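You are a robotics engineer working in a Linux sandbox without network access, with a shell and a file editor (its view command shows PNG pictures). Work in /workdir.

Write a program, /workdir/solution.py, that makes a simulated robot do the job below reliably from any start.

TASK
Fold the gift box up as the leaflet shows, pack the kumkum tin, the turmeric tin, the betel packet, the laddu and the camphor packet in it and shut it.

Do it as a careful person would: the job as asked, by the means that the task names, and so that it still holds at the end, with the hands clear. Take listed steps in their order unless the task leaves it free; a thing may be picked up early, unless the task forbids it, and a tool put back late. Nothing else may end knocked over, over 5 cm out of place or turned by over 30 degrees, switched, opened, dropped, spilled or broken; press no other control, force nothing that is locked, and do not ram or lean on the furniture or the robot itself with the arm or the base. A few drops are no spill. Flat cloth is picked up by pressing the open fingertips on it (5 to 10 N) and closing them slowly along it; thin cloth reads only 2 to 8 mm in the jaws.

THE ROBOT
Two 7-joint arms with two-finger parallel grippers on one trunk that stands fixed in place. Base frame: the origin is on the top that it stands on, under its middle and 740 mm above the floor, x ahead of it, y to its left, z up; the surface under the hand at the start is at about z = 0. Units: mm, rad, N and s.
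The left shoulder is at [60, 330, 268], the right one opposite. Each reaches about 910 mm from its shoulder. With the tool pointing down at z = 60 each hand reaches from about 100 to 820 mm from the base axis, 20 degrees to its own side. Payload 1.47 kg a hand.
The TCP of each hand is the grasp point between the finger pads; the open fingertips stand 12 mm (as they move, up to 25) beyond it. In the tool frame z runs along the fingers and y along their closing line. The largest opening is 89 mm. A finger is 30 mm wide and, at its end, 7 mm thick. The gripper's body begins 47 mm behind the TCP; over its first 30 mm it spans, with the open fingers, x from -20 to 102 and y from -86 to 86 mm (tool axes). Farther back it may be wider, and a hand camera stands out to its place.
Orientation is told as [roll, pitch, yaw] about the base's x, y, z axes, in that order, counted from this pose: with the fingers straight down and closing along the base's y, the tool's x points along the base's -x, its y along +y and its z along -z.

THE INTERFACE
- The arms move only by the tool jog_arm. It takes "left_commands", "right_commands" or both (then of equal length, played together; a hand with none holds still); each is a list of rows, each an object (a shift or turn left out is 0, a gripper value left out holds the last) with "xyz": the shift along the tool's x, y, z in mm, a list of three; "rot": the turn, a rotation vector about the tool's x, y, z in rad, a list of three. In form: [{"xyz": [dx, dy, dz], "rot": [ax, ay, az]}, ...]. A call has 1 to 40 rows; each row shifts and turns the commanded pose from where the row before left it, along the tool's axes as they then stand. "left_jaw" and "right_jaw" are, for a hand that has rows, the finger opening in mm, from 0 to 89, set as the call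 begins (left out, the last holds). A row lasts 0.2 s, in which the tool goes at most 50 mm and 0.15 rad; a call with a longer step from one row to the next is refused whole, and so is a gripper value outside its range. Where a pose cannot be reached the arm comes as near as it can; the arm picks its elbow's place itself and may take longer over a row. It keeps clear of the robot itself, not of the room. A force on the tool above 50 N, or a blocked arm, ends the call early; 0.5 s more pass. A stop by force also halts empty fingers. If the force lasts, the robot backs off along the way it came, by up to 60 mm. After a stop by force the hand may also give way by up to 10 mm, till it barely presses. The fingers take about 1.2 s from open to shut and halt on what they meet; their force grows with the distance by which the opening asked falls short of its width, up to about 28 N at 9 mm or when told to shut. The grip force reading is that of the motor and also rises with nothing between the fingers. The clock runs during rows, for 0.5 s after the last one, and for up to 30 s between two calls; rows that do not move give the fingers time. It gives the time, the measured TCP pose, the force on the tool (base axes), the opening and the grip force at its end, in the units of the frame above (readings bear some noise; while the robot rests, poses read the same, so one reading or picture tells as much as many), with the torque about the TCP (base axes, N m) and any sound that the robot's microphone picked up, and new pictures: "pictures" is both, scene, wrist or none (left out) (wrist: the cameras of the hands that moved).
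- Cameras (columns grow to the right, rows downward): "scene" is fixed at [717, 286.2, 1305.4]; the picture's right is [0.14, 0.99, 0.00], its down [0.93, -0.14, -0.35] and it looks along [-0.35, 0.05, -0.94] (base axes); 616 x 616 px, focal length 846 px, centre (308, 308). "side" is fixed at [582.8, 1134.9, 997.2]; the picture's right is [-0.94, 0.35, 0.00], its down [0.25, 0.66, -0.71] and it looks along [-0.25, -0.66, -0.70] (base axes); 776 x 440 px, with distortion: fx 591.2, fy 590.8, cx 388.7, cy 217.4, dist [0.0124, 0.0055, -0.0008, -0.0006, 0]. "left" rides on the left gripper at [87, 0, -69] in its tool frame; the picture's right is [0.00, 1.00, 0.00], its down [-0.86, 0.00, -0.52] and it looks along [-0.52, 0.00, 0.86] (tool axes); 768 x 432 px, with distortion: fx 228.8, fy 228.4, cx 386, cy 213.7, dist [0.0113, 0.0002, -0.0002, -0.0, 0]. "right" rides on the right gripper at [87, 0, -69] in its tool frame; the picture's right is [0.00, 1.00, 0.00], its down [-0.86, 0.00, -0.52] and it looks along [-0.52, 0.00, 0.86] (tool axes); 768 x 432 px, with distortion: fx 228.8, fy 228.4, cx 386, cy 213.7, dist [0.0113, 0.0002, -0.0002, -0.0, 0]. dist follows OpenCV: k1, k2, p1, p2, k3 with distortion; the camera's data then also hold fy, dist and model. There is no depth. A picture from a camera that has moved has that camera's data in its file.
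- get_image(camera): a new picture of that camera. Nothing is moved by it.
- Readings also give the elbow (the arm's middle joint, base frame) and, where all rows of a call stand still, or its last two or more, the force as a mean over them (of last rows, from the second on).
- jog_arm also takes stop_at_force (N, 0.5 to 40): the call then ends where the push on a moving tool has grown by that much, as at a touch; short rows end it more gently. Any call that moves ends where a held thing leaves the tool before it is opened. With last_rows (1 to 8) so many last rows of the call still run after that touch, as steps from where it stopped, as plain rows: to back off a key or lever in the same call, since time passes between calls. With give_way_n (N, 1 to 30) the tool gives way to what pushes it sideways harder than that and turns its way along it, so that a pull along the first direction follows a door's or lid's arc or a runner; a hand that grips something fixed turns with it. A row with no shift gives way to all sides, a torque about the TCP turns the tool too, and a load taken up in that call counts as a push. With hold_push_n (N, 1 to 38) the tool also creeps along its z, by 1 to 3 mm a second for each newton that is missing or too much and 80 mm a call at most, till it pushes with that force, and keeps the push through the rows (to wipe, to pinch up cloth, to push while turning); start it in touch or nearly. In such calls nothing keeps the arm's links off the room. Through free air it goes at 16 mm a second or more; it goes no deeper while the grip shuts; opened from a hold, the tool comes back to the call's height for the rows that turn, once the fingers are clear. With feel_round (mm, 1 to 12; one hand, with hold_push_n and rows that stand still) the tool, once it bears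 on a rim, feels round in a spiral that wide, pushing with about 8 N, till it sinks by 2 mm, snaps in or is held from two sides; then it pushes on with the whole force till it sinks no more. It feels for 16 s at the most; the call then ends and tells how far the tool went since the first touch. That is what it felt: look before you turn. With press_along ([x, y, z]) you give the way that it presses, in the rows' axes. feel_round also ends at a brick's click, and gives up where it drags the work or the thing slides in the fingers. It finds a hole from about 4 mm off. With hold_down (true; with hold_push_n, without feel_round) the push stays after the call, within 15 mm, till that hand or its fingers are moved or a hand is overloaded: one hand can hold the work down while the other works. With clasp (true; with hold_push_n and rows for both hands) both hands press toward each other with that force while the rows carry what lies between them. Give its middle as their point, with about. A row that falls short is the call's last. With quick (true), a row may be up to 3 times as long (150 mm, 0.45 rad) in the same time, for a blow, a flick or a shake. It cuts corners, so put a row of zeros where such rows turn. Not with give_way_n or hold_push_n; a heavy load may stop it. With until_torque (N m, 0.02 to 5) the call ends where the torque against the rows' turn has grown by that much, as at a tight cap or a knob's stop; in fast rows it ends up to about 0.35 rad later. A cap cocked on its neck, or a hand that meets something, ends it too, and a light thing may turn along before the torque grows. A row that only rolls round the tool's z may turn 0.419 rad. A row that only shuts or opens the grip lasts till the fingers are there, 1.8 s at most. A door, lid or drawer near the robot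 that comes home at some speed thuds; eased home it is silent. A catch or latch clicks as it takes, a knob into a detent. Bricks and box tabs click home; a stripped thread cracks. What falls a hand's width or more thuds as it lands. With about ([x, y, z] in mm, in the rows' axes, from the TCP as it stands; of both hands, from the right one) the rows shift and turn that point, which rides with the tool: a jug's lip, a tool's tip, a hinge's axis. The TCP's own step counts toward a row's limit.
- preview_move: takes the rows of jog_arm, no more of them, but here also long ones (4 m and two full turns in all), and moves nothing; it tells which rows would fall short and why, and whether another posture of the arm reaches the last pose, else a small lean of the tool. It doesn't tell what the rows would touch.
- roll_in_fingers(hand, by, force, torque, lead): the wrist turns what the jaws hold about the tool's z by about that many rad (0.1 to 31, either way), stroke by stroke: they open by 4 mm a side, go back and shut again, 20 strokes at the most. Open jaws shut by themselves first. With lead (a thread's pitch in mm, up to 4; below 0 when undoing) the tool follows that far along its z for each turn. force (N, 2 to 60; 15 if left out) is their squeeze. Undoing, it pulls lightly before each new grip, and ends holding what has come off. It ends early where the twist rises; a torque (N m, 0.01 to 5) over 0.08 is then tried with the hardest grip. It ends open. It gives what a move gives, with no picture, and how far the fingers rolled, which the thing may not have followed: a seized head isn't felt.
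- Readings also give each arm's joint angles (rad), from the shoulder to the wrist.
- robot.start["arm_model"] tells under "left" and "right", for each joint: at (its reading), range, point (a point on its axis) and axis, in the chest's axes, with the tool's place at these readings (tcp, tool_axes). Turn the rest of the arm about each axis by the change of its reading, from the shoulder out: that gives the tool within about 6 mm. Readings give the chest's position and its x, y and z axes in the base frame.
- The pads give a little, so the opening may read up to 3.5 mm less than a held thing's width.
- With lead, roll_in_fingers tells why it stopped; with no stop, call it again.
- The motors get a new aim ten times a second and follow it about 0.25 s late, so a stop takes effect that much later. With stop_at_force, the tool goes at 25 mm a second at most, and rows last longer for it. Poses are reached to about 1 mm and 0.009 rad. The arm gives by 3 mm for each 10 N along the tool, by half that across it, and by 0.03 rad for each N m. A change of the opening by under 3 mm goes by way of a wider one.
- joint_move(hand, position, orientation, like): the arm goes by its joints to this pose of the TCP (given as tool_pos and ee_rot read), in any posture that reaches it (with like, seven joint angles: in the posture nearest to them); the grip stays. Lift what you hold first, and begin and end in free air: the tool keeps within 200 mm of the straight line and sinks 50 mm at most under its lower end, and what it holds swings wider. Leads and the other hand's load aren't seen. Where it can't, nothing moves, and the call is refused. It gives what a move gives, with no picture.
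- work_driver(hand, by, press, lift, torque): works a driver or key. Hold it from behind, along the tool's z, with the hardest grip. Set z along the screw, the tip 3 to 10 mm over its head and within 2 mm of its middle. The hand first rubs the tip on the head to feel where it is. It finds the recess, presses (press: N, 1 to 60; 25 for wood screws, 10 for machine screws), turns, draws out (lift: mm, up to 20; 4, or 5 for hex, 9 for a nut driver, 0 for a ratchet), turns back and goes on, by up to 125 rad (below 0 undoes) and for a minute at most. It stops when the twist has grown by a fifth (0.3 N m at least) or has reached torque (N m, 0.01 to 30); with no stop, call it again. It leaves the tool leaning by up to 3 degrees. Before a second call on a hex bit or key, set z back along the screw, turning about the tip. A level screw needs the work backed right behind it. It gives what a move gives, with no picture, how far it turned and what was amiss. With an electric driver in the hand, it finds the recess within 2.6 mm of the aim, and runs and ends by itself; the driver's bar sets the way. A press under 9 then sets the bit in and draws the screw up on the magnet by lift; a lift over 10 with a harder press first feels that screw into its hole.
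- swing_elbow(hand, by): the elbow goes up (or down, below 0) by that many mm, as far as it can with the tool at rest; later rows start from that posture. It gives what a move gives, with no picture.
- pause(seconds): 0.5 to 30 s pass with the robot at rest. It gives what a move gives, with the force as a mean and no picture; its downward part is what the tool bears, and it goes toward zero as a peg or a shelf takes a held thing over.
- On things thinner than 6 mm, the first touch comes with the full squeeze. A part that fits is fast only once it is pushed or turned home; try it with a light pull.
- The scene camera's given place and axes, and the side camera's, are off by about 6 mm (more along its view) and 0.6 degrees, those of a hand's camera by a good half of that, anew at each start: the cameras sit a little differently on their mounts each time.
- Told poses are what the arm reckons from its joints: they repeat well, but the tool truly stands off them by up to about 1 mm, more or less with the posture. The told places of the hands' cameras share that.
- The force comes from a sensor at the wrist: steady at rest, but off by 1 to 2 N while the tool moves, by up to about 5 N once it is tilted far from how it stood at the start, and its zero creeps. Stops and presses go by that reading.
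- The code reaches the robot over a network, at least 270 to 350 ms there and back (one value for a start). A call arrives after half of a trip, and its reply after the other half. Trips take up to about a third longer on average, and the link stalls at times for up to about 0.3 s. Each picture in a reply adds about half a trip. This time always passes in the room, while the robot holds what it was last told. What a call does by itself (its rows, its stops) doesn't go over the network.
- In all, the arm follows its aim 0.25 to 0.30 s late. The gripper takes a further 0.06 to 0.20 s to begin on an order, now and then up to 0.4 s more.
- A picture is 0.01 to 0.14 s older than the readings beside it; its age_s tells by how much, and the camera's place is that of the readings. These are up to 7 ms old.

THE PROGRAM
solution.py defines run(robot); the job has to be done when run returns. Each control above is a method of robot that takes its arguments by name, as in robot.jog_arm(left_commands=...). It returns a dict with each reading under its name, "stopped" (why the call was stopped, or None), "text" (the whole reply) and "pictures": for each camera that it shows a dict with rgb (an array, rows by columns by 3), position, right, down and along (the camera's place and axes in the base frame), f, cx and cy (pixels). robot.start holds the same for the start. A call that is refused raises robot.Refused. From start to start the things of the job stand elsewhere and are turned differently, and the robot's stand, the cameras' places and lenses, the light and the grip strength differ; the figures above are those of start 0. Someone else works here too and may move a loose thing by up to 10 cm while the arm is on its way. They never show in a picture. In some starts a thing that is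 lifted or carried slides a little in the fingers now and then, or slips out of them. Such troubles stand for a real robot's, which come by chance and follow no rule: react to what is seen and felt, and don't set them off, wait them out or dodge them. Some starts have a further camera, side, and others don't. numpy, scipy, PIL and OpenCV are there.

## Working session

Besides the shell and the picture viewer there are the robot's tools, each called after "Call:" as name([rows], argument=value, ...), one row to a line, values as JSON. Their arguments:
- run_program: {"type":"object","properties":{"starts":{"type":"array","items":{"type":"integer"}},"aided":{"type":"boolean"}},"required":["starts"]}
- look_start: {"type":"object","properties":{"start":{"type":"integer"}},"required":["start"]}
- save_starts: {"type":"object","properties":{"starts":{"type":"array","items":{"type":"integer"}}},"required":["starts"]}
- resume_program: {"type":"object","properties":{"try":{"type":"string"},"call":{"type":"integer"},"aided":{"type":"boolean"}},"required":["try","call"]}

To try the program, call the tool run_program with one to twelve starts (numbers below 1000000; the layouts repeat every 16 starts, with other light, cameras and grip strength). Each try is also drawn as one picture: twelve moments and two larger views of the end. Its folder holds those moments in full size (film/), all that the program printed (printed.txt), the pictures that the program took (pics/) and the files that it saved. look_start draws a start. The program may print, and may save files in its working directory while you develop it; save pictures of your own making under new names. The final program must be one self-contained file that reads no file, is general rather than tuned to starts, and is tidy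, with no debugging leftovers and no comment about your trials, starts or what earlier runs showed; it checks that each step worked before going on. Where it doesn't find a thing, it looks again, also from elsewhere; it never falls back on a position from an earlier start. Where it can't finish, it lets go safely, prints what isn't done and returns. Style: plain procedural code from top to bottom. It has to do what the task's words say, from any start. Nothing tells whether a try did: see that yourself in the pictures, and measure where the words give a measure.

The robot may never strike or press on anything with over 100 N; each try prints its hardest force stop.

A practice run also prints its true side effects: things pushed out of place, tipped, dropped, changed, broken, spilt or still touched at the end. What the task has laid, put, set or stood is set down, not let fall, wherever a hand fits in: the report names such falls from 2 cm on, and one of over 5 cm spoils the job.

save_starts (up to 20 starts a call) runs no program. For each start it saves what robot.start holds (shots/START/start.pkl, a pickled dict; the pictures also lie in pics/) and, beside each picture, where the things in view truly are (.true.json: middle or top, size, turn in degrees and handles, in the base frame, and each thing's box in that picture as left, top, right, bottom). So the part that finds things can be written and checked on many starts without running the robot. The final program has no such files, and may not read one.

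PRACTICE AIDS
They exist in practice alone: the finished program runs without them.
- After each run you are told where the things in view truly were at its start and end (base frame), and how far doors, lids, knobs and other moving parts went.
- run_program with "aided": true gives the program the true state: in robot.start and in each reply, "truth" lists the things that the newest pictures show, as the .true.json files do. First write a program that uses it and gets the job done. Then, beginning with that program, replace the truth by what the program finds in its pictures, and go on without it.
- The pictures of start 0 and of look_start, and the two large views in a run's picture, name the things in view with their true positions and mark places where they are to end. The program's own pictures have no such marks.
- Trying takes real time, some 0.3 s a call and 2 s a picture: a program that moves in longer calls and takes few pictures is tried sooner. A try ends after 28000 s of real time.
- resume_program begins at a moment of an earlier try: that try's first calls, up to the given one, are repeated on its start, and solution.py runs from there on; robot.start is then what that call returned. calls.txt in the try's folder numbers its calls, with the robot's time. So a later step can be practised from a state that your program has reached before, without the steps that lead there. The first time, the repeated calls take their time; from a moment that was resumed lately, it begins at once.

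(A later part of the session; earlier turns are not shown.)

Call:
run_program(starts=[9,1,3,5,7,14], aided=true)

```text
start 9: the program crashed; ended at 739 s after 369 calls; force stops 0; side effects: gift box lid is still touched; gift box flap is still touched; picture: runs/095_start9/film.png
truly, at the start (base frame, mm): gift box middle [259.0, -12.0, 2.0], turned 70.0 degrees; kumkum tin middle [186.0, -224.0, 19.0], turned -106.0 degrees; gift box inside top [257.0, -11.0, 3.0], turned 70.0 degrees; turmeric tin middle [186.0, -307.0, 19.0], turned -102.0 degrees; betel packet middle [342.0, -236.0, 19.0], turned -94.0 degrees; laddu middle [262.0, -272.0, 24.0], turned -98.0 degrees; camphor packet middle [337.0, -323.0, 19.0], turned -90.0 degrees; gift box inner wall middle [397.0, -62.0, 2.0], turned to -0.0 degrees (shut 90.0, open 0.0); gift box wall top middle [370.0, -52.0, 2.0], turned to -0.0 degrees (shut 90.0, open 0.0); gift box front wall middle [343.0, -43.0, 2.0], turned to -0.0 degrees (shut 90.0, open 0.0); gift box right front ear middle [387.0, 77.0, 2.0], turned to -0.0 degrees (shut 90.0, open 0.0); gift box left front ear middle [300.0, -162.0, 2.0], turned to -0.0 degrees (shut 90.0, open 0.0); gift box right side middle [302.0, 108.0, 2.0], turned to 0.0 degrees (shut 90.0, open 0.0); gift box left side middle [215.0, -131.0, 2.0], turned to 0.0 degrees (shut 90.0, open 0.0); purple felt board middle [262.0, -272.0, 5.0], turned -96.0 degrees; gift box back wall middle [174.0, 19.0, 2.0], turned to -0.0 degrees (shut 90.0, open 0.0)
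truly, at the end (base frame, mm): gift box middle [280.0, -29.0, 2.0], turned -21.0 degrees; kumkum tin middle [187.0, -228.0, 19.0], turned -107.0 degrees; gift box inside top [281.0, -27.0, 3.0], turned -21.0 degrees; turmeric tin middle [185.0, -310.0, 19.0], turned -103.0 degrees; betel packet middle [342.0, -244.0, 19.0], turned -95.0 degrees; laddu middle [261.0, -278.0, 24.0], turned -99.0 degrees; camphor packet middle [336.0, -331.0, 19.0], turned -91.0 degrees; gift box lid flap middle [306.0, 37.0, 192.0], turned to 0.3 degrees (shut 90.0, open 0.0); gift box right lid wing middle [414.0, -6.0, 115.0], turned to 0.2 degrees (shut 90.0, open 0.0); gift box lid middle [306.0, 36.0, 112.0], turned to 5.4 degrees (shut 90.0, open 0.0); gift box right back ear middle [371.0, 1.0, 28.0], turned to 89.1 degrees (shut 90.0, open 0.0); gift box back wall middle [305.0, 33.0, 27.0], turned to 84.0 degrees (shut 90.0, open 0.0); gift box right side middle [375.0, -66.0, 27.0], turned to 89.0 degrees (shut 90.0, open 0.0); gift box left lid wing middle [198.0, 78.0, 115.0], turned to 0.6 degrees (shut 90.0, open 0.0); gift box wall top middle [258.0, -86.0, 53.0], turned to 84.8 degrees (shut 90.0, open 0.0); gift box left back ear middle [235.0, 55.0, 28.0], turned to 89.1 degrees (shut 90.0, open 0.0)
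truly, parts that move: gift box inner wall turns from 90 (shut) to 0 (open) degrees: -0 at the start, -0 to 109.6 on the way, 94.4 at the end; gift box wall top turns from 90 (shut) to 0 (open) degrees: -0 at the start, -0 to 96.2 on the way, 84.8 at the end; gift box front wall turns from 90 (shut) to 0 (open) degrees: -0 at the start, -0 to 91.1 on the way, 89.5 at the end; gift box right front ear turns from 90 (shut) to 0 (open) degrees: -0 at the start, -26.4 to 147.8 on the way, 89.6 at the end; gift box left front ear turns from 90 (shut) to 0 (open) degrees: -0 at the start, -25.6 to 147.1 on the way, 89.6 at the end; gift box right side turns from 90 (shut) to 0 (open) degrees: 0 at the start, 0 to 148.1 on the way, 89 at the end; gift box left side turns from 90 (shut) to 0 (open) degrees: 0 at the start, 0 to 147.9 on the way, 89.1 at the end; gift box back wall turns from 90 (shut) to 0 (open) degrees: -0 at the start, -1.9 to 84.5 on the way, 84 at the end
py", line 667, in rise
    jog(hand, [raised(job.aims[hand], height or travel_height())], jaw=jaw)
    ~~~^^^^^^^^^^^^^^^^^^^^^^^^^^^^^^^^^^^^^^^^^^^^^^^^^^^^^^^^^^^^^^^^^^^^
  File "solution.py", line 635, in jog
    raise Stuck(f"the {hand} hand stopped short: {stop or 'out of reach'}")
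<run_path>.Stuck: the left hand stopped short: out of reach

During handling of the above exception, another exception occurred:

Traceback (most recent call last):
  File "solution.py", line 1788, in run
    do_steps()
    ~~~~~~~~^^
  File "solution.py", line 1776, in do_steps
    free_hands()
    ~~~~~~~~~~^^
  File "solution.py", line 1762, in free_hands
    jog(hand, [raised(upright, travel_height())])
    ~~~^^^^^^^^^^^^^^^^^^^^^^^^^^^^^^^^^^^^^^^^^^
  File "solution.py", line 635, in jog
    raise Stuck(f"the {hand} hand stopped short: {stop or 'out of reach'}")
<run_path>.Stuck: the left hand stopped short: out of reach

During handling of the above exception, another exception occurred:

Traceback (most recent call last):
  File "solution.py", line 1758, in free_hands
    let_go(hand, width + 25 if width > 0.5 else 0)
    ~~~~~~^^^^^^^^^^^^^^^^^^^^^^^^^^^^^^^^^^^^^^^^
  File "solution.py", line 1010, in let_go
    rise(hand)
    ~~~~^^^^^^
  File "solution.py", line 667, in rise
    jog(hand, [raised(job.aims[hand], height or travel_height())], jaw=jaw)
    ~~~^^^^^^^^^^^^^^^^^^^^^^^^^^^^^^^^^^^^^^^^^^^^^^^^^^^^^^^^^^^^^^^^^^^^
  File "solution.py", line 635, in jog
    raise Stuck(f"the {hand} hand stopped short: {stop or 'out of reach'}")
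<run_path>.Stuck: the left hand stopped short: out of reach

During handling of the above exception, another exception occurred:

Traceback (most recent call last):
  File "solution.py", line 1870, in run
    try: (main if "main" in globals() else _run)(Spy(robot))
         ~~~~~~~~~~~~~~~~~~~~~~~~~~~~~~~~~~~~~~~^^^^^^^^^^^^
  File "solution.py", line 1791, in run
    free_hands()
    ~~~~~~~~~~^^
  File "solution.py", line 1762, in free_hands
    jog(hand, [raised(upright, travel_height())])
    ~~~^^^^^^^^^^^^^^^^^^^^^^^^^^^^^^^^^^^^^^^^^^
  File "solution.py", line 635, in jog
    raise Stuck(f"the {hand} hand stopped short: {stop or 'out of reach'}")
<run_path>.Stuck: the left hand stopped short: out of reach

start 1: the program ran to its end; ended at 383 s after 209 calls; force stops 0; side effects: none; picture: runs/095_start1/film.png
truly, at the start (base frame, mm): gift box middle [267.0, 213.0, 2.0], turned 53.0 degrees; kumkum tin middle [552.0, 585.0, 19.0], turned 152.0 degrees; gift box inside top [265.0, 214.0, 3.0], turned 53.0 degrees; turmeric tin middle [471.0, 602.0, 19.0], turned 156.0 degrees; betel packet middle [507.0, 435.0, 19.0], turned 164.0 degrees; laddu middle [490.0, 521.0, 24.0], turned 160.0 degrees; camphor packet middle [423.0, 458.0, 19.0], turned 168.0 degrees; gift box leaflet middle [458.0, -7.0, 133.0], turned -129.0 degrees; gift box inner wall middle [384.0, 125.0, 2.0], turned to -0.0 degrees (shut 90.0, open 0.0); gift box wall top middle [362.0, 142.0, 2.0], turned to -0.0 degrees (shut 90.0, open 0.0); gift box front wall middle [339.0, 160.0, 2.0], turned to -0.0 degrees (shut 90.0, open 0.0); gift box left front ear middle [263.0, 58.0, 2.0], turned to -0.0 degrees (shut 90.0, open 0.0); gift box right back ear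 middle [272.0, 369.0, 2.0], turned to 0.0 degrees (shut 90.0, open 0.0); gift box right side middle [343.0, 315.0, 2.0], turned to 0.0 degrees (shut 90.0, open 0.0); purple felt board middle [490.0, 521.0, 5.0], turned 162.0 degrees; gift box right front ear middle [415.0, 261.0, 2.0], turned to -0.0 degrees (shut 90.0, open 0.0)
truly, at the end (base frame, mm): gift box middle [252.0, 208.0, 2.0], turned 48.0 degrees; kumkum tin middle [552.0, 585.0, 19.0], turned 152.0 degrees; gift box inside top [251.0, 210.0, 3.0], turned 48.0 degrees; turmeric tin middle [471.0, 602.0, 19.0], turned 156.0 degrees; betel packet middle [507.0, 435.0, 19.0], turned 164.0 degrees; laddu middle [490.0, 521.0, 24.0], turned 160.0 degrees; camphor packet middle [423.0, 458.0, 19.0], turned 168.0 degrees; gift box right side middle [325.0, 291.0, 26.0], turned to 70.4 degrees (shut 90.0, open 0.0); gift box right front ear middle [392.0, 231.0, 26.0], turned to 0.2 degrees (shut 90.0, open 0.0); gift box right back ear middle [258.0, 350.0, 26.0], turned to 0.2 degrees (shut 90.0, open 0.0); gift box front wall middle [319.0, 149.0, 2.0], turned to 0.0 degrees (shut 90.0, open 0.0); gift box wall top middle [341.0, 130.0, 2.0], turned to -0.0 degrees (shut 90.0, open 0.0); gift box back wall middle [185.0, 268.0, 2.0], turned to 0.0 degrees (shut 90.0, open 0.0); gift box inner wall middle [362.0, 111.0, 2.0], turned to -0.0 degrees (shut 90.0, open 0.0); gift box left side middle [183.0, 131.0, 27.0], turned to 84.1 degrees (shut 90.0, open 0.0); gift box right lid wing middle [197.0, 413.0, 2.0], turned to 0.7 degrees (shut 90.0, open 0.0)
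truly, parts that move: gift box inner wall turns from 90 (shut) to 0 (open) degrees: -0 at the start, -0 to -0 on the way, -0 at the end; gift box wall top turns from 90 (shut) to 0 (open) degrees: -0 at the start, -0 to -0 on the way, -0 at the end; gift box front wall turns from 90 (shut) to 0 (open) degrees: -0 at the start, -0 to 0.5 on the way, 0 at the end; gift box left front ear turns from 90 (shut) to 0 (open) degrees: -0 at the start, -30.6 to -0 on the way, -11.9 at the end; gift box right back ear turns from 90 (shut) to 0 (open) degrees: 0 at the start, 0 to 0.2 on the way, 0.2 at the end; gift box right side turns from 90 (shut) to 0 (open) degrees: 0 at the start, 0 to 130.6 on the way, 70.4 at the end; gift box right front ear turns from 90 (shut) to 0 (open) degrees: -0 at the start, -0 to 0.4 on the way, 0.2 at the end; gift box left side turns from 90 (shut) to 0 (open) degrees: 0 at the start, 0 to 149.7 on the way, 84.1 at the end
 F [ 0.2  0.3 -0.3] w 88.3 g 0.0 
  181 339s r let_go/rise tip [-195.2 -314.2  317.6] F [-0.   0.4 -0.2] w 88.3 g 0.0 
LOOK 184 ['s', 'l', 'r'] [238.5 189.5  48.8] err [-0.1 -0.7 -0.2] share 0.85 hits 146 cpu 1.2 s+=36/33 s-=87
STATE 184 339s
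  185 343s l travel/swing tip [113.8 -25.3 124.6] F [0.  0.1 0.1] w 88.3 g 0.1 
LOOK 187 ['s', 'l'] [239.  189.6  49.1] err [ 0.4 -1.   0.1] share 0.80 hits 134 cpu 0.7 s+=37/33 s-=87/84
WAY 187 lift_side room 49 {'hand': 'left', 'dislike': 5.0, 's': 1, 'y': -25, 'facing': -1}
  188 347s l lift_side/gather_side tip [113.2 -25.5 116.7] F [-0.   0.4  0.1] w 63.5 g 0.1 
  189 348s l gather_side/press_down tip [127.2 -24.7   8.3] F [0.  0.4 0.4] w 63.5 g 0.1 
  190 350s l press_down/touch_down tip [127.4 -25.1   2.8] F [0.1 0.3 0.6] w 63.5 g 0.0 stopped in row 7 (left hand): the force on the tool changed 
  191 352s l gather_side/press_down tip [126.2 -25.5   1.6] F [-2.1  1.7  9.3] w 64.8 g 3.5 
  192 354s l lift_side/gather_side tip [129.6 -27.1   5.8] F [ 0.1  4.6 20.1] w 35.3 g 24.5 
  193 356s l lift_side/gather_side tip [138.4 -27.2  19.7] F [-3.6  1.5 12.1] w 6.8 g 10.5 
  194 359s l do_steps/lift_side tip [130.1 -25.9  14.6] F [1.2 0.5 6.7] w 3.1 g 12.4 
  195 362s l do_steps/lift_side tip [126.1 -26.2  19.9] F [ 1.4 -0.2  2.8] w 70.7 g 0.0 
  196 364s l do_steps/lift_side tip [125.6 -25.  118.6] F [-0.1  0.1 -0.1] w 70.1 g 0.0 
LOOK 198 ['s', 'l'] [245.  198.2  48.7] err [-12.   -1.3   0.7] share 0.42 hits 85 cpu 2.8 s+=57/70 s-=100/84 e--=0/-12
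Trying again, as the box cannot be made out.
  199 369s l free_hands/let_go tip [125.6 -24.9 124.2] F [0.2 0.1 0.1] w 88.7 g 0.2 
  200 370s l let_go/rise tip [125.6 -24.9 124.3] F [0.  0.3 0.2] w 88.7 g 0.1 
  201 372s r free_hands/let_go tip [-198.1 -312.7  317.6] F [ 0.1  0.2 -0.3] w 88.3 g 0.0 
  202 373s r let_go/rise tip [-198.1 -312.7  317.6] F [ 0.   0.3 -0.2] w 88.3 g 0.1 
LOOK 205 ['s', 'l', 'r'] [245.2 198.3  48.6] err [-11.8  -1.4   0.6] share 0.43 hits 87 cpu 4.5 s+=57/70 s-=100/84
Not done: the box cannot be made out.
  206 380s l free_hands/let_go tip [125.6 -24.9 124.3] F [0.2 0.2 0.2] w 88.7 g 0.1 
  207 381s l let_go/rise tip [125.6 -24.9 124.3] F [0.2 0.1 0.1] w 88.7 g 0.0 
  208 382s r free_hands/let_go tip [-198.1 -312.7  317.6] F [-0.2  0.2 -0.1] w 88.3 g 0.0 
  209 383s r let_go/rise tip [-198.1 -312.7  317.6] F [-0.1  0.1 -0.2] w 88.3 g 0.0 
END gifts [481.  29.  19.] [439. 101.  19.] [339. -38.  19.] [392.  33.  24.] [300.  40.  19.]
END 209 383s

start 3: the program ran to its end; ended at 1308 s after 716 calls; force stops 0; side effects: none; picture: runs/095_start3/film.png
truly, at the start (base frame, mm): gift box middle [503.0, -683.0, 2.0], turned -18.0 degrees; kumkum tin middle [337.0, -252.0, 19.0], turned -122.0 degrees; gift box inside top [503.0, -681.0, 3.0], turned -18.0 degrees; turmeric tin middle [314.0, -331.0, 19.0], turned -118.0 degrees; betel packet middle [483.0, -306.0, 19.0], turned -110.0 degrees; laddu middle [397.0, -318.0, 24.0], turned -114.0 degrees; camphor packet middle [455.0, -389.0, 19.0], turned -106.0 degrees; gift box left back ear middle [410.0, -559.0, 2.0], turned to 0.0 degrees (shut 90.0, open 0.0); gift box left lid wing middle [448.0, -478.0, 2.0], turned to 0.0 degrees (shut 90.0, open 0.0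); gift box left side middle [382.0, -643.0, 2.0], turned to 0.0 degrees (shut 90.0, open 0.0); purple felt board middle [397.0, -318.0, 5.0], turned -112.0 degrees; gift box back wall middle [530.0, -598.0, 2.0], turned to -0.0 degrees (shut 90.0, open 0.0); gift box lid middle [557.0, -517.0, 2.0], turned to -0.0 degrees (shut 90.0, open 0.0); gift box lid flap middle [582.0, -441.0, 2.0], turned to -0.0 degrees (shut 90.0, open 0.0); gift box left front ear middle [354.0, -729.0, 2.0], turned to -0.0 degrees (shut 90.0, open 0.0); gift box front wall middle [475.0, -768.0, 2.0], turned to -0.0 degrees (shut 90.0, open 0.0)
truly, at the end (base frame, mm): gift box middle [418.0, -38.0, 2.0], turned 24.0 degrees; kumkum tin middle [361.0, -40.0, 13.0], turned -151.0 degrees; gift box inside top [417.0, -36.0, 3.0], turned 24.0 degrees; turmeric tin middle [457.0, 10.0, 13.0], turned -119.0 degrees; betel packet middle [397.0, -75.0, 13.0], turned -156.0 degrees; laddu middle [409.0, -14.0, 18.0], turned -122.0 degrees; camphor packet middle [463.0, -46.0, 13.0], turned -155.0 degrees; gift box lid middle [415.0, -31.0, 57.0], turned to 88.4 degrees (shut 90.0, open 0.0); gift box wall top middle [443.0, -94.0, 54.0], turned to 74.1 degrees (shut 90.0, open 0.0); gift box back wall middle [391.0, 22.0, 27.0], turned to 87.2 degrees (shut 90.0, open 0.0); gift box lid flap middle [439.0, -86.0, 41.0], turned to 90.5 degrees (shut 90.0, open 0.0); gift box right back ear middle [460.0, 48.0, 27.0], turned to 89.4 degrees (shut 90.0, open 0.0); gift box inner wall middle [441.0, -90.0, 29.0], turned to 104.8 degrees (shut 90.0, open 0.0); gift box left back ear middle [326.0, -13.0, 27.0], turned to 89.4 degrees (shut 90.0, open 0.0); gift box right lid wing middle [505.0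, 5.0, 39.0], turned to 91.1 degrees (shut 90.0, open 0.0); gift box front wall middle [444.0, -97.0, 27.0], turned to 89.7 degrees (shut 90.0, open 0.0)
truly, parts that move: gift box left back ear turns from 90 (shut) to 0 (open) degrees: 0 at the start, -19.6 to 150.5 on the way, 89.4 at the end; gift box left lid wing turns from 90 (shut) to 0 (open) degrees: 0 at the start, 0 to 161.7 on the way, 91.7 at the end; gift box left side turns from 90 (shut) to 0 (open) degrees: 0 at the start, 0 to 145.3 on the way, 89.5 at the end; gift box back wall turns from 90 (shut) to 0 (open) degrees: -0 at the start, -3.3 to 90.5 on the way, 87.2 at the end; gift box lid turns from 90 (shut) to 0 (open) degrees: -0 at the start, -1.8 to 88.7 on the way, 88.4 at the end; gift box lid flap turns from 90 (shut) to 0 (open) degrees: -0 at the start, -1.5 to 115.1 on the way, 90.5 at the end; gift box left front ear turns from 90 (shut) to 0 (open) degrees: -0 at the start, -19.4 to 148.9 on the way, 89.6 at the end; gift box front wall turns from 90 (shut) to 0 (open) degrees: -0 at the start, -0 to 92.1 on the way, 89.7 at the end
1265s r let_go/rise tip [-101.6   -0.6  211.8] F [0.9 1.6 1.4] w 36.0 g 0.1 
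LOOK 693 ['s', 'r'] [419.4 -36.7  24.6] err [ 1.9 -1.6  0.6] share 0.91 hits 264 cpu 0.3 fr=91/90 to=72/74 in=107/105 ba=35/39 li=5/0 fl=55/59 s+=92 w+=93 e++=86 e+-=86 s-=91/90 w-=90/92 e-+=85/86 e--=90/90
  694 1268s r travel/swing tip [-123.1 -172.6  305.9] F [1.1 1.6 1.2] w 36.0 g 0.0 
  695 1270s l travel/swing tip [ 70.3 214.9 253. ] F [ 1.1 -0.2 -1. ] w 36.4 g 0.0 
  696 1272s l travel/swing tip [  0.4 218.1 208.8] F [ 0.9  0.  -0.5] w 36.4 g 0.1 
LOOK 698 ['s', 'l'] [418.8 -36.1  24.2] err [ 1.6 -0.8  0.2] share 0.84 hits 203 cpu 0.8 fr=90/90 to=69/74 in=107/105 ba=35/39 li=5/0 fl=53/59 s+=91/89 w+=94/91 e++=85/85 e+-=87 s-=90/90 w-=91/92 e-+=85/86 e--=89/90
WAY 698 shut_lid room 42 {'hand': 'left', 'dislike': 0}
  699 1276s l travel/rise tip [ -1.  217.2 209.5] F [ 0.8  0.3 -0.5] w 0.0 g 19.8 
  700 1277s l travel/swing tip [  0.6 227.2 209.3] F [ 0.6 -0.1 -0.6] w 0.0 g 20.7 
  701 1278s l do_steps/shut_lid tip [  0.1 227.8  77.3] F [ 0.6  0.3 -1.1] w 0.0 g 20.3 
  702 1280s r travel/rise tip [-121.7 -174.2  305.6] F [0.8 1.8 1. ] w 0.0 g 23.0 
  703 1282s r travel/swing tip [  0.4 -88.  208.9] F [0.9 1.8 1.5] w 0.0 g 22.2 
  704 1284s r do_steps/shut_lid tip [ -0.4 -80.1  34.9] F [0.8 1.7 1.8] w 0.0 g 22.8 
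  705 1287s l do_steps/shut_lid tip [  0.4 130.2 134.5] F [ 1.   0.6 -0.4] w 0.0 g 22.5 
  706 1289s l do_steps/shut_lid tip [ -0.2  76.2 106.1] F [ 1.2  1.1 -0.4] w 0.0 g 22.0 
  707 1290s l do_steps/shut_lid tip [-0.  54.3 97.2] F [1.5 2.3 2.7] w 0.0 g 21.9 
  708 1293s l do_steps/shut_lid tip [-0.3 32.2 73.9] F [1.2 0.8 2.6] w 0.0 g 22.1 
  709 1295s r do_steps/shut_lid tip [   0.5 -107.1   80.8] F [1.  1.8 1.4] w 0.0 g 22.9 
  710 1299s r do_steps/shut_lid tip [  0.3 -65.4  56.8] F [-0.4 -0.9  1.1] w 0.0 g 22.3 
  711 1301s l do_steps/shut_lid tip [ 0.2 30.2 67.8] F [0.4 2.8 4.9] w 0.0 g 22.2 
  712 1302s r do_steps/shut_lid tip [  -0.4 -104.9  139.9] F [0.6 1.3 1.5] w 0.0 g 22.7 
  713 1306s l do_steps/shut_lid tip [-0.1 27.3 56.8] F [0.9 0.4 2.4] w 0.0 g 21.8 
  714 1307s l shut_lid/rise tip [  0.3  30.2 116.9] F [ 1.2 -0.3 -0.5] w 0.0 g 20.4 
LOOK 716 ['s', 'r'] [418.8 -38.5  23.9] err [ 0.5 -0.8 -0.1] share 0.93 hits 190 cpu 0.5 fr=85/90 to=72/74 in=107/105 ba=81/87 li=92/88 fl=90/90 s+=89/89 w+=93/91 e++=85/89 e+-=88/90 s-=90/90 w-=93/92 e-+=85/89 e--=90/90
END gifts [-53.  21.  13.] [55. 28. 13.] [-34. -25.  13.] [ 2. 26. 18.] [ 38. -26.  13.]
END 716 1307s

start 5: the program ran to its end; ended at 1151 s after 618 calls; force stops 0; side effects: none; picture: runs/095_start5/film.png
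truly, at the start (base frame, mm): gift box middle [197.0, -222.0, 2.0], turned 90.0 degrees; kumkum tin middle [304.0, -567.0, 19.0], turned 63.0 degrees; gift box inside top [195.0, -222.0, 3.0], turned 90.0 degrees; turmeric tin middle [319.0, -486.0, 19.0], turned 67.0 degrees; betel packet middle [153.0, -525.0, 19.0], turned 75.0 degrees; laddu middle [238.0, -505.0, 24.0], turned 71.0 degrees; camphor packet middle [174.0, -440.0, 19.0], turned 79.0 degrees; gift box right front ear middle [287.0, -95.0, 2.0], turned to -0.0 degrees (shut 90.0, open 0.0); gift box inner wall middle [344.0, -222.0, 2.0], turned to -0.0 degrees (shut 90.0, open 0.0); gift box wall top middle [315.0, -222.0, 2.0], turned to -0.0 degrees (shut 90.0, open 0.0); gift box front wall middle [286.0, -222.0, 2.0], turned to -0.0 degrees (shut 90.0, open 0.0); gift box right side middle [197.0, -95.0, 2.0], turned to 0.0 degrees (shut 90.0, open 0.0); purple felt board middle [238.0, -505.0, 5.0], turned 73.0 degrees; gift box left front ear middle [286.0, -349.0, 2.0], turned to -0.0 degrees (shut 90.0, open 0.0); gift box right back ear middle [107.0, -95.0, 2.0], turned to 0.0 degrees (shut 90.0, open 0.0); gift box back wall middle [107.0, -222.0, 2.0], turned to -0.0 degrees (shut 90.0, open 0.0)
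truly, at the end (base frame, mm): gift box middle [253.0, 31.0, 2.0], turned -47.0 degrees; kumkum tin middle [235.0, 81.0, 13.0], turned -88.0 degrees; gift box inside top [254.0, 32.0, 3.0], turned -47.0 degrees; turmeric tin middle [309.0, 3.0, 13.0], turned -100.0 degrees; betel packet middle [210.0, 38.0, 13.0], turned -47.0 degrees; laddu middle [271.0, 45.0, 18.0], turned -69.0 degrees; camphor packet middle [256.0, -18.0, 13.0], turned -47.0 degrees; gift box lid middle [257.0, 34.0, 53.0], turned to 89.4 degrees (shut 90.0, open 0.0); gift box wall top middle [208.0, -11.0, 54.0], turned to 71.6 degrees (shut 90.0, open 0.0); gift box back wall middle [300.0, 74.0, 27.0], turned to 89.9 degrees (shut 90.0, open 0.0); gift box lid flap middle [213.0, -6.0, 33.0], turned to 90.7 degrees (shut 90.0, open 0.0); gift box left back ear middle [248.0, 126.0, 27.0], turned to 89.6 degrees (shut 90.0, open 0.0); gift box inner wall middle [211.0, -8.0, 30.0], turned to 107.2 degrees (shut 90.0, open 0.0); gift box right back ear middle [347.0, 18.0, 27.0], turned to 89.6 degrees (shut 90.0, open 0.0); gift box front wall middle [206.0, -13.0, 27.0], turned to 89.8 degrees (shut 90.0, open 0.0); gift box left lid wing middle [189.0, 103.0, 34.0], turned to 92.6 degrees (shut 90.0, open 0.0)
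truly, parts that move: gift box right front ear turns from 90 (shut) to 0 (open) degrees: -0 at the start, -21.7 to 148.3 on the way, 89.6 at the end; gift box inner wall turns from 90 (shut) to 0 (open) degrees: -0 at the start, -0 to 119.8 on the way, 107.2 at the end; gift box wall top turns from 90 (shut) to 0 (open) degrees: -0 at the start, -0 to 81.1 on the way, 71.6 at the end; gift box front wall turns from 90 (shut) to 0 (open) degrees: -0 at the start, -0 to 91.3 on the way, 89.8 at the end; gift box right side turns from 90 (shut) to 0 (open) degrees: 0 at the start, 0 to 146.2 on the way, 88.6 at the end; gift box left front ear turns from 90 (shut) to 0 (open) degrees: -0 at the start, -19.5 to 148.3 on the way, 89.6 at the end; gift box right back ear turns from 90 (shut) to 0 (open) degrees: 0 at the start, -21.9 to 151.2 on the way, 89.6 at the end; gift box back wall turns from 90 (shut) to 0 (open) degrees: -0 at the start, -1.7 to 90.5 on the way, 89.9 at the end
_box/let_go tip [ -0.  -60.4  29.6] F [-0.2  1.  -0.4] w 36.3 g 0.1 
  594 1109s r let_go/rise tip [ -0.3 -60.3 206.2] F [ 0.2  1.  -0.7] w 36.3 g 0.0 
LOOK 596 ['s', 'r'] [252.   33.4 312.6] err [-3.  -2.7 -0.4] share 0.96 hits 281 cpu 0.3 fr=92/90 to=72/72 in=107/107 ba=35 li=4 fl=57 s+=91/89 w+=94 e++=85/86 e+-=89/90 s-=93/89 w-=93 e-+=85/86 e--=89/90
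  597 1112s r travel/swing tip [ 254.2 -165.5  305.6] F [ 0.4  1.1 -0.4] w 36.3 g 0.2 
  598 1115s l travel/swing tip [  0.6 217.7 207.6] F [ 0.4 -0.8  0.1] w 0.0 g 20.7 
LOOK 600 ['s', 'l'] [252.6  33.1 312.7] err [-2.4 -2.4 -0.3] share 0.93 hits 273 cpu 0.3 fr=92 to=68/72 in=107 ba=35/38 li=4/0 fl=60/59 s+=90/89 w+=92/90 e++=85/86 e+-=88/90 s-=93/89 w-=93/93 e-+=85/86 e--=87
WAY 600 shut_lid room 37 {'hand': 'left', 'dislike': 0}
  601 1117s l travel/rise tip [  0.2 217.6 207.7] F [ 0.2 -0.7  0.1] w 0.0 g 20.3 
  602 1118s l travel/swing tip [  0.1 229.5 207.3] F [ 0.3 -1.1  0. ] w 0.0 g 20.4 
  603 1120s l do_steps/shut_lid tip [  0.1 228.2  76.3] F [ 0.5 -0.7  0. ] w 0.0 g 20.5 
  604 1122s r travel/rise tip [ 252.7 -166.5  305.1] F [-0.1  1.2 -0.6] w 0.0 g 21.0 
  605 1124s r travel/swing tip [ -0.7 -87.4 207.7] F [-0.1  0.5 -0.4] w 0.0 g 20.4 
  606 1127s r do_steps/shut_lid tip [ -0.6 -79.2  34.3] F [-0.3  0.4 -0.7] w 0.0 g 20.3 
  607 1129s l do_steps/shut_lid tip [  0.3 130.3 134.2] F [ 0.1 -0.2 -0.6] w 0.0 g 21.8 
  608 1131s l do_steps/shut_lid tip [ -0.2  75.7 106.2] F [0.5 0.1 0.2] w 0.0 g 21.8 
  609 1133s l do_steps/shut_lid tip [ 0.9 55.4 96.7] F [0.6 1.9 2.9] w 0.0 g 22.3 
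  610 1136s l do_steps/shut_lid tip [ 0.4 33.1 73.3] F [1.  0.2 2.4] w 0.0 g 22.4 
  611 1137s r do_steps/shut_lid tip [  -0.3 -106.7   80. ] F [-0.3  1.  -0.5] w 0.0 g 20.7 
  612 1142s r do_steps/shut_lid tip [ -0.  -65.1  57.1] F [-0.9 -1.4 -0.6] w 0.0 g 22.6 
  613 1144s l do_steps/shut_lid tip [ 0.8 30.6 67.5] F [0.6 2.7 4.7] w 0.0 g 21.7 
  614 1145s r do_steps/shut_lid tip [  -0.3 -104.7  140. ] F [-0.1  0.8 -0.5] w 0.0 g 21.1 
  615 1149s l do_steps/shut_lid tip [ 0.5 26.7 56.3] F [ 1.5 -0.2  2.9] w 0.0 g 21.8 
  616 1150s l shut_lid/rise tip [ -0.4  30.5 115.8] F [ 0.2 -0.3 -0.1] w 0.0 g 21.0 
LOOK 618 ['s', 'r'] [251.2  32.7 312.8] err [-2.5 -0.1 -0.2] share 0.87 hits 260 cpu 0.4 fr=88/90 to=72/72 in=107/107 ba=90/90 li=89/89 fl=90/91 s+=89/89 w+=93/90 e++=87/90 e+-=90/90 s-=95/89 w-=93/93 e-+=88/90 e--=88/90
END gifts [-49.  21.  13.] [59. 22. 13.] [-34. -27.  13.] [ 2. 23. 18.] [ 38. -31.  13.]
END 618 1150s

start 7: the program ran to its end; ended at 1166 s after 636 calls; force stops 3, the hardest at 50 N; side effects: none; picture: runs/095_start7/film.png
truly, at the start (base frame, mm): gift box middle [129.0, -62.0, 2.0], turned -93.0 degrees; kumkum tin middle [343.0, 364.0, 19.0], turned 168.0 degrees; gift box inside top [131.0, -62.0, 3.0], turned -93.0 degrees; turmeric tin middle [260.0, 359.0, 19.0], turned 172.0 degrees; betel packet middle [340.0, 208.0, 19.0], turned 180.0 degrees; laddu middle [300.0, 285.0, 24.0], turned 176.0 degrees; camphor packet middle [253.0, 207.0, 19.0], turned -176.0 degrees; gift box leaflet middle [544.0, -70.0, 133.0], turned -90.0 degrees; gift box lid flap middle [383.0, -77.0, 2.0], turned to 0.0 degrees (shut 90.0, open 0.0); gift box left lid wing middle [313.0, 43.0, 2.0], turned to 0.0 degrees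 (shut 90.0, open 0.0); gift box lid middle [303.0, -72.0, 2.0], turned to -0.0 degrees (shut 90.0, open 0.0); gift box left back ear middle [226.0, 60.0, 2.0], turned to 0.0 degrees (shut 90.0, open 0.0); purple felt board middle [300.0, 285.0, 5.0], turned 178.0 degrees; gift box back wall middle [219.0, -67.0, 2.0], turned to -0.0 degrees (shut 90.0, open 0.0); gift box right lid wing middle [299.0, -188.0, 2.0], turned to 0.0 degrees (shut 90.0, open 0.0); gift box left side middle [137.0, 65.0, 2.0], turned to 0.0 degrees (shut 90.0, open 0.0)
truly, at the end (base frame, mm): gift box middle [311.0, -185.0, 2.0], turned 9.0 degrees; kumkum tin middle [253.0, -168.0, 13.0], turned 54.0 degrees; gift box inside top [310.0, -184.0, 3.0], turned 9.0 degrees; turmeric tin middle [360.0, -149.0, 13.0], turned 172.0 degrees; betel packet middle [279.0, -219.0, 13.0], turned -172.0 degrees; laddu middle [307.0, -158.0, 18.0], turned 92.0 degrees; camphor packet middle [352.0, -209.0, 13.0], turned -171.0 degrees; gift box lid middle [310.0, -179.0, 53.0], turned to 91.1 degrees (shut 90.0, open 0.0); gift box wall top middle [320.0, -246.0, 53.0], turned to 82.9 degrees (shut 90.0, open 0.0); gift box back wall middle [301.0, -122.0, 27.0], turned to 88.7 degrees (shut 90.0, open 0.0); gift box lid flap middle [319.0, -238.0, 32.0], turned to 88.8 degrees (shut 90.0, open 0.0); gift box right back ear middle [374.0, -114.0, 27.0], turned to 89.5 degrees (shut 90.0, open 0.0); gift box left back ear middle [229.0, -136.0, 27.0], turned to 89.5 degrees (shut 90.0, open 0.0); gift box inner wall middle [319.0, -242.0, 28.0], turned to 96.2 degrees (shut 90.0, open 0.0); gift box front wall middle [320.0, -249.0, 27.0], turned to 89.5 degrees (shut 90.0, open 0.0); gift box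 right lid wing middle [406.0, -168.0, 34.0], turned to 89.2 degrees (shut 90.0, open 0.0)
truly, parts that move: gift box lid flap turns from 90 (shut) to 0 (open) degrees: 0 at the start, -1.5 to 115.3 on the way, 88.8 at the end; gift box left lid wing turns from 90 (shut) to 0 (open) degrees: 0 at the start, 0 to 163 on the way, 92.7 at the end; gift box lid turns from 90 (shut) to 0 (open) degrees: -0 at the start, -1.5 to 91.1 on the way, 91.1 at the end; gift box left back ear turns from 90 (shut) to 0 (open) degrees: 0 at the start, -21.1 to 149.4 on the way, 89.5 at the end; gift box back wall turns from 90 (shut) to 0 (open) degrees: -0 at the start, -1.6 to 90.5 on the way, 88.7 at the end; gift box right lid wing turns from 90 (shut) to 0 (open) degrees: 0 at the start, 0 to 157.7 on the way, 89.2 at the end; gift box left side turns from 90 (shut) to 0 (open) degrees: 0 at the start, 0 to 145.9 on the way, 89 at the end; gift box front wall turns from 90 (shut) to 0 (open) degrees: -0 at the start, -0 to 91 on the way, 89.5 at the end
-60.4 213.6] F [ 0.9  0.2 -0.6] w 35.7 g 0.1 
LOOK 613 ['s', 'r'] [ 311.5 -185.4 -351.4] err [ 1.3 -1.6 -0.4] share 0.96 hits 342 cpu 0.3 fr=91/90 to=72/83 in=107/96 ba=37 li=3 fl=55 s+=91/89 w+=94 e++=85/85 e+-=90/90 s-=92/89 w-=95 e-+=85/85 e--=88/90
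  614 1126s r travel/swing tip [  31.8 -236.2  305.5] F [ 0.8  0.6 -0.7] w 35.7 g 0.2 
  615 1128s l travel/swing tip [127.2 412.9 258. ] F [ 0.1 -0.2 -0.4] w 60.4 g 0.0 
  616 1131s l travel/swing tip [ -0.5 219.  214.5] F [ 0.   0.  -0.2] w 60.4 g 0.1 
LOOK 618 ['s', 'l'] [ 310.6 -183.8 -351.6] err [ 0.7  0.1 -0.6] share 0.96 hits 310 cpu 0.3 fr=88/90 to=66/83 in=107/96 ba=38/40 li=3/0 fl=56/59 s+=91/89 w+=91/89 e++=85/85 e+-=90/90 s-=90/89 w-=91/93 e-+=85/85 e--=90/90
WAY 618 shut_lid room 43 {'hand': 'left', 'dislike': 0}
  619 1134s l travel/rise tip [ -0.3 216.  213.2] F [ 0.1 -0.2 -0.4] w 0.0 g 21.8 
  620 1135s l travel/swing tip [  0.1 224.2 213.8] F [-0.3 -0.4 -0.1] w 0.0 g 21.7 
  621 1136s l do_steps/shut_lid tip [ -0.1 223.9  82. ] F [-0.2 -0.5 -0.4] w 0.0 g 22.4 
  622 1139s r travel/rise tip [  33.7 -239.5  305.1] F [ 0.7  0.1 -0.8] w 0.0 g 22.6 
  623 1141s r travel/swing tip [  0.5 -87.6 213.4] F [ 0.6  0.2 -1. ] w 0.0 g 22.5 
  624 1143s r do_steps/shut_lid tip [ -0.1 -80.4  34.2] F [ 0.7 -0.1 -0.8] w 0.0 g 22.7 
  625 1145s l do_steps/shut_lid tip [ -0.4 130.6 134.4] F [-0.   0.4 -0.3] w 0.0 g 22.4 
  626 1147s l do_steps/shut_lid tip [ -0.1  75.7 106.5] F [-0.1  0.9  0.2] w 0.0 g 22.1 
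  627 1149s l do_steps/shut_lid tip [-0.2 54.7 96.9] F [0.3 2.3 2.2] w 0.0 g 22.3 
  628 1152s l do_steps/shut_lid tip [ 0.1 32.1 73.9] F [ 0.3 -0.1  2.1] w 0.0 g 21.3 
  629 1153s r do_steps/shut_lid tip [  -0.1 -107.1   80. ] F [ 1.   0.2 -1.1] w 0.0 g 22.5 
  630 1157s r do_steps/shut_lid tip [ -0.1 -65.1  56.5] F [ 1.1 -2.  -0.9] w 0.0 g 21.9 
  631 1159s l do_steps/shut_lid tip [ 0.1 30.4 67.5] F [-1.   3.2  5.1] w 0.0 g 22.0 
  632 1161s r do_steps/shut_lid tip [   0.  -105.7  139.6] F [ 0.7  0.2 -0.9] w 0.0 g 23.0 
  633 1164s l do_steps/shut_lid tip [ 0.3 27.8 56. ] F [0.6 0.1 2.6] w 0.0 g 21.7 
  634 1165s l shut_lid/rise tip [ -0.1  31.  115.9] F [ 0.2 -0.2 -0.9] w 0.0 g 22.4 
LOOK 636 ['s', 'r'] [ 311.3 -184.9 -351.3] err [ 0.3  0.1 -0.3] share 0.94 hits 204 cpu 0.4 fr=88/90 to=72/83 in=107/96 ba=88/89 li=88/91 fl=90/89 s+=91/89 w+=93/89 e++=85/90 e+-=90/90 s-=92/89 w-=93/93 e-+=86/90 e--=89/90
END gifts [-55.  26.  13.] [54. 28. 13.] [-37. -29.  13.] [ 0. 27. 18.] [ 37. -30.  13.]
END 636 1165s

start 14: the program ran to its end; ended at 846 s after 464 calls; force stops 0; side effects: none; picture: runs/095_start14/film.png
truly, at the start (base frame, mm): gift box middle [259.0, -172.0, 2.0], turned 89.0 degrees; kumkum tin middle [137.0, -470.0, 19.0], turned -168.0 degrees; gift box inside top [258.0, -172.0, 3.0], turned 89.0 degrees; turmeric tin middle [64.0, -508.0, 19.0], turned -164.0 degrees; betel packet middle [199.0, -613.0, 19.0], turned -156.0 degrees; laddu middle [130.0, -559.0, 24.0], turned -160.0 degrees; camphor packet middle [119.0, -649.0, 19.0], turned -152.0 degrees; gift box right front ear middle [351.0, -47.0, 2.0], turned to -0.0 degrees (shut 90.0, open 0.0); gift box wall top middle [378.0, -174.0, 2.0], turned to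 -0.0 degrees (shut 90.0, open 0.0); gift box inner wall middle [406.0, -174.0, 2.0], turned to -0.0 degrees (shut 90.0, open 0.0); gift box front wall middle [349.0, -174.0, 2.0], turned to -0.0 degrees (shut 90.0, open 0.0); gift box right side middle [261.0, -45.0, 2.0], turned to 0.0 degrees (shut 90.0, open 0.0); purple felt board middle [130.0, -559.0, 5.0], turned -158.0 degrees; gift box right back ear middle [172.0, -44.0, 2.0], turned to 0.0 degrees (shut 90.0, open 0.0); gift box back wall middle [170.0, -171.0, 2.0], turned to -0.0 degrees (shut 90.0, open 0.0); gift box left front ear middle [348.0, -301.0, 2.0], turned to -0.0 degrees (shut 90.0, open 0.0)
truly, at the end (base frame, mm): gift box middle [250.0, 126.0, 2.0], turned -155.0 degrees; kumkum tin middle [137.0, -470.0, 19.0], turned -168.0 degrees; gift box inside top [251.0, 124.0, 3.0], turned -155.0 degrees; turmeric tin middle [64.0, -508.0, 19.0], turned -164.0 degrees; betel packet middle [199.0, -613.0, 19.0], turned -156.0 degrees; laddu middle [130.0, -559.0, 24.0], turned -160.0 degrees; camphor packet middle [119.0, -649.0, 19.0], turned -152.0 degrees; gift box lid flap middle [337.0, -63.0, 126.0], turned to 1.0 degrees (shut 90.0, open 0.0); gift box lid middle [312.0, -8.0, 74.0], turned to 0.4 degrees (shut 90.0, open 0.0); gift box left lid wing middle [418.0, 38.0, 76.0], turned to 0.6 degrees (shut 90.0, open 0.0); gift box right lid wing middle [208.0, -58.0, 76.0], turned to 1.0 degrees (shut 90.0, open 0.0); gift box right back ear middle [210.0, 38.0, 28.0], turned to 85.5 degrees (shut 90.0, open 0.0); gift box wall top middle [225.0, 181.0, 54.0], turned to 74.5 degrees (shut 90.0, open 0.0); gift box right side middle [158.0, 83.0, 27.0], turned to 88.8 degrees (shut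 90.0, open 0.0); gift box back wall middle [285.0, 50.0, 18.0], turned to 40.6 degrees (shut 90.0, open 0.0); gift box right front ear middle [159.0, 151.0, 28.0], turned to 89.6 degrees (shut 90.0, open 0.0)
truly, parts that move: gift box right front ear turns from 90 (shut) to 0 (open) degrees: -0 at the start, -28 to 148.2 on the way, 89.6 at the end; gift box wall top turns from 90 (shut) to 0 (open) degrees: -0 at the start, -0 to 80.6 on the way, 74.5 at the end; gift box inner wall turns from 90 (shut) to 0 (open) degrees: -0 at the start, -0 to 120.1 on the way, 104.4 at the end; gift box front wall turns from 90 (shut) to 0 (open) degrees: -0 at the start, -0 to 91.4 on the way, 89.7 at the end; gift box right side turns from 90 (shut) to 0 (open) degrees: 0 at the start, 0 to 148.9 on the way, 88.8 at the end; gift box right back ear turns from 90 (shut) to 0 (open) degrees: 0 at the start, -28.1 to 150.2 on the way, 85.5 at the end; gift box back wall turns from 90 (shut) to 0 (open) degrees: -0 at the start, -1.6 to 86.5 on the way, 40.6 at the end; gift box left front ear turns from 90 (shut) to 0 (open) degrees: -0 at the start, -18.8 to 146.8 on the way, 89.6 at the end
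 [ 0.2 -0.7  0.4] w 36.5 g 0.0 
LOOK 442 ['s', 'r'] [291.3  26.2 202.5] err [ 0.2 -1.4 -0.5] share 0.94 hits 193 cpu 0.4 fr=91/90 to=72/76 in=107/103 ba=19/18 s+=88/89 e++=85/85 e+-=90/90 s-=91/89 e-+=86/86 e--=87/90
WAY 442 fold_lid room 26 {'hand': 'right', 'dislike': 0, 's': -1, 'sideways': (np.float64(0.0), np.float64(0.0))}
  443 807s r fold_lid/pinch_front tip [ 50.2 -60.   74.1] F [ 0.3 -0.7  0.5] w 40.3 g 0.0 
  444 809s r fold_lid/pinch_front tip [ 50.6 -60.5  21.2] F [ 0.1 -0.4  0.3] w 40.3 g 0.2 
  445 811s r pinch_front/pinch tip [ 50.7 -60.3  20.2] F [ 0.6 -0.7  0.3] w 9.6 g 28.0 
  446 813s l travel/rise tip [-164.7 -168.3  307.4] F [-0.1  0.1 -0.4] w 49.9 g 0.0 
  447 816s l travel/swing tip [-58.6 250.6 129.5] F [ 0.   0.  -0.4] w 49.9 g 0.1 
  448 818s l fold_lid/raise_lid tip [-58.  251.3  38.8] F [-0.2  0.1 -0.3] w 49.9 g 0.0 
  449 823s l fold_lid/raise_lid tip [-57.8   8.8 190.2] F [-0.2  1.2  0.1] w 49.9 g 0.6 
  450 824s l fold_lid/raise_lid tip [-58.   39.3 161.3] F [0.3 0.7 0.1] w 49.9 g 0.1 
  451 827s l raise_lid/pinch tip [-57.8  64.4 158. ] F [-0.9  1.3  1.9] w 3.2 g 25.3 
  452 829s r do_steps/fold_lid tip [ 50.6 -60.5  20.6] F [ 0.3 -0.8  0.2] w 36.5 g 0.0 
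  453 831s r travel/rise tip [ 50.6 -60.3 209.4] F [ 0.4 -0.9 -0.2] w 0.0 g 20.8  right hand out of reach, approached as far as the arm can: row 5 (row 5: the arm would meet the other arm; sho
Trying again, as the right hand stopped short: out of reach.
  454 833s l free_hands/let_go tip [-58.   64.2 157.2] F [-0.   0.2 -0.4] w 28.0 g 0.2 
  455 834s l let_go/rise tip [-58.   64.1 271. ] F [-0.4  0.1 -0.4] w 28.0 g 0.1 
  456 835s r free_hands/let_go tip [ 50.6 -60.4 209.2] F [ 0.4 -0.7  0.2] w 0.0 g 21.0 
  457 836s r let_go/rise tip [ 50.5 -59.7 271.8] F [ 0.5 -0.6 -0.2] w 0.0 g 20.3 
LOOK 460 ['s', 'l', 'r'] [286.2  37.2 198.6] err [ 4.7 95.8 -6.4] share 0.13 hits 69 cpu 2.9 fr=90/90 to=72/74 in=107/104 ba=68/41 fl=80/1 s+=91/89 w+=97/1 e++=85/86 e+-=90/90 s-=86/89 w-=98/1 e-+=85/87 e--=90/90
Not done: the box cannot be made out.
  461 843s l free_hands/let_go tip [-57.9  64.5 274.1] F [-0.1 -0.1 -0.2] w 52.8 g 0.0 
  462 844s l let_go/rise tip [-57.9  64.5 274.1] F [-0.1  0.  -0.2] w 52.8 g 0.0 
  463 845s r free_hands/let_go tip [ 50.7 -59.9 271.6] F [ 0.3 -0.8  0.3] w 0.0 g 20.2 
  464 846s r let_go/rise tip [ 50.8 -60.  272.5] F [ 0.4 -0.7  0.1] w 0.0 g 20.3 
END gifts [354. 492.  19.] [437. 496.  19.] [359. 648.  19.] [398. 570.  24.] [446. 647.  19.]
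END 464 846s
```

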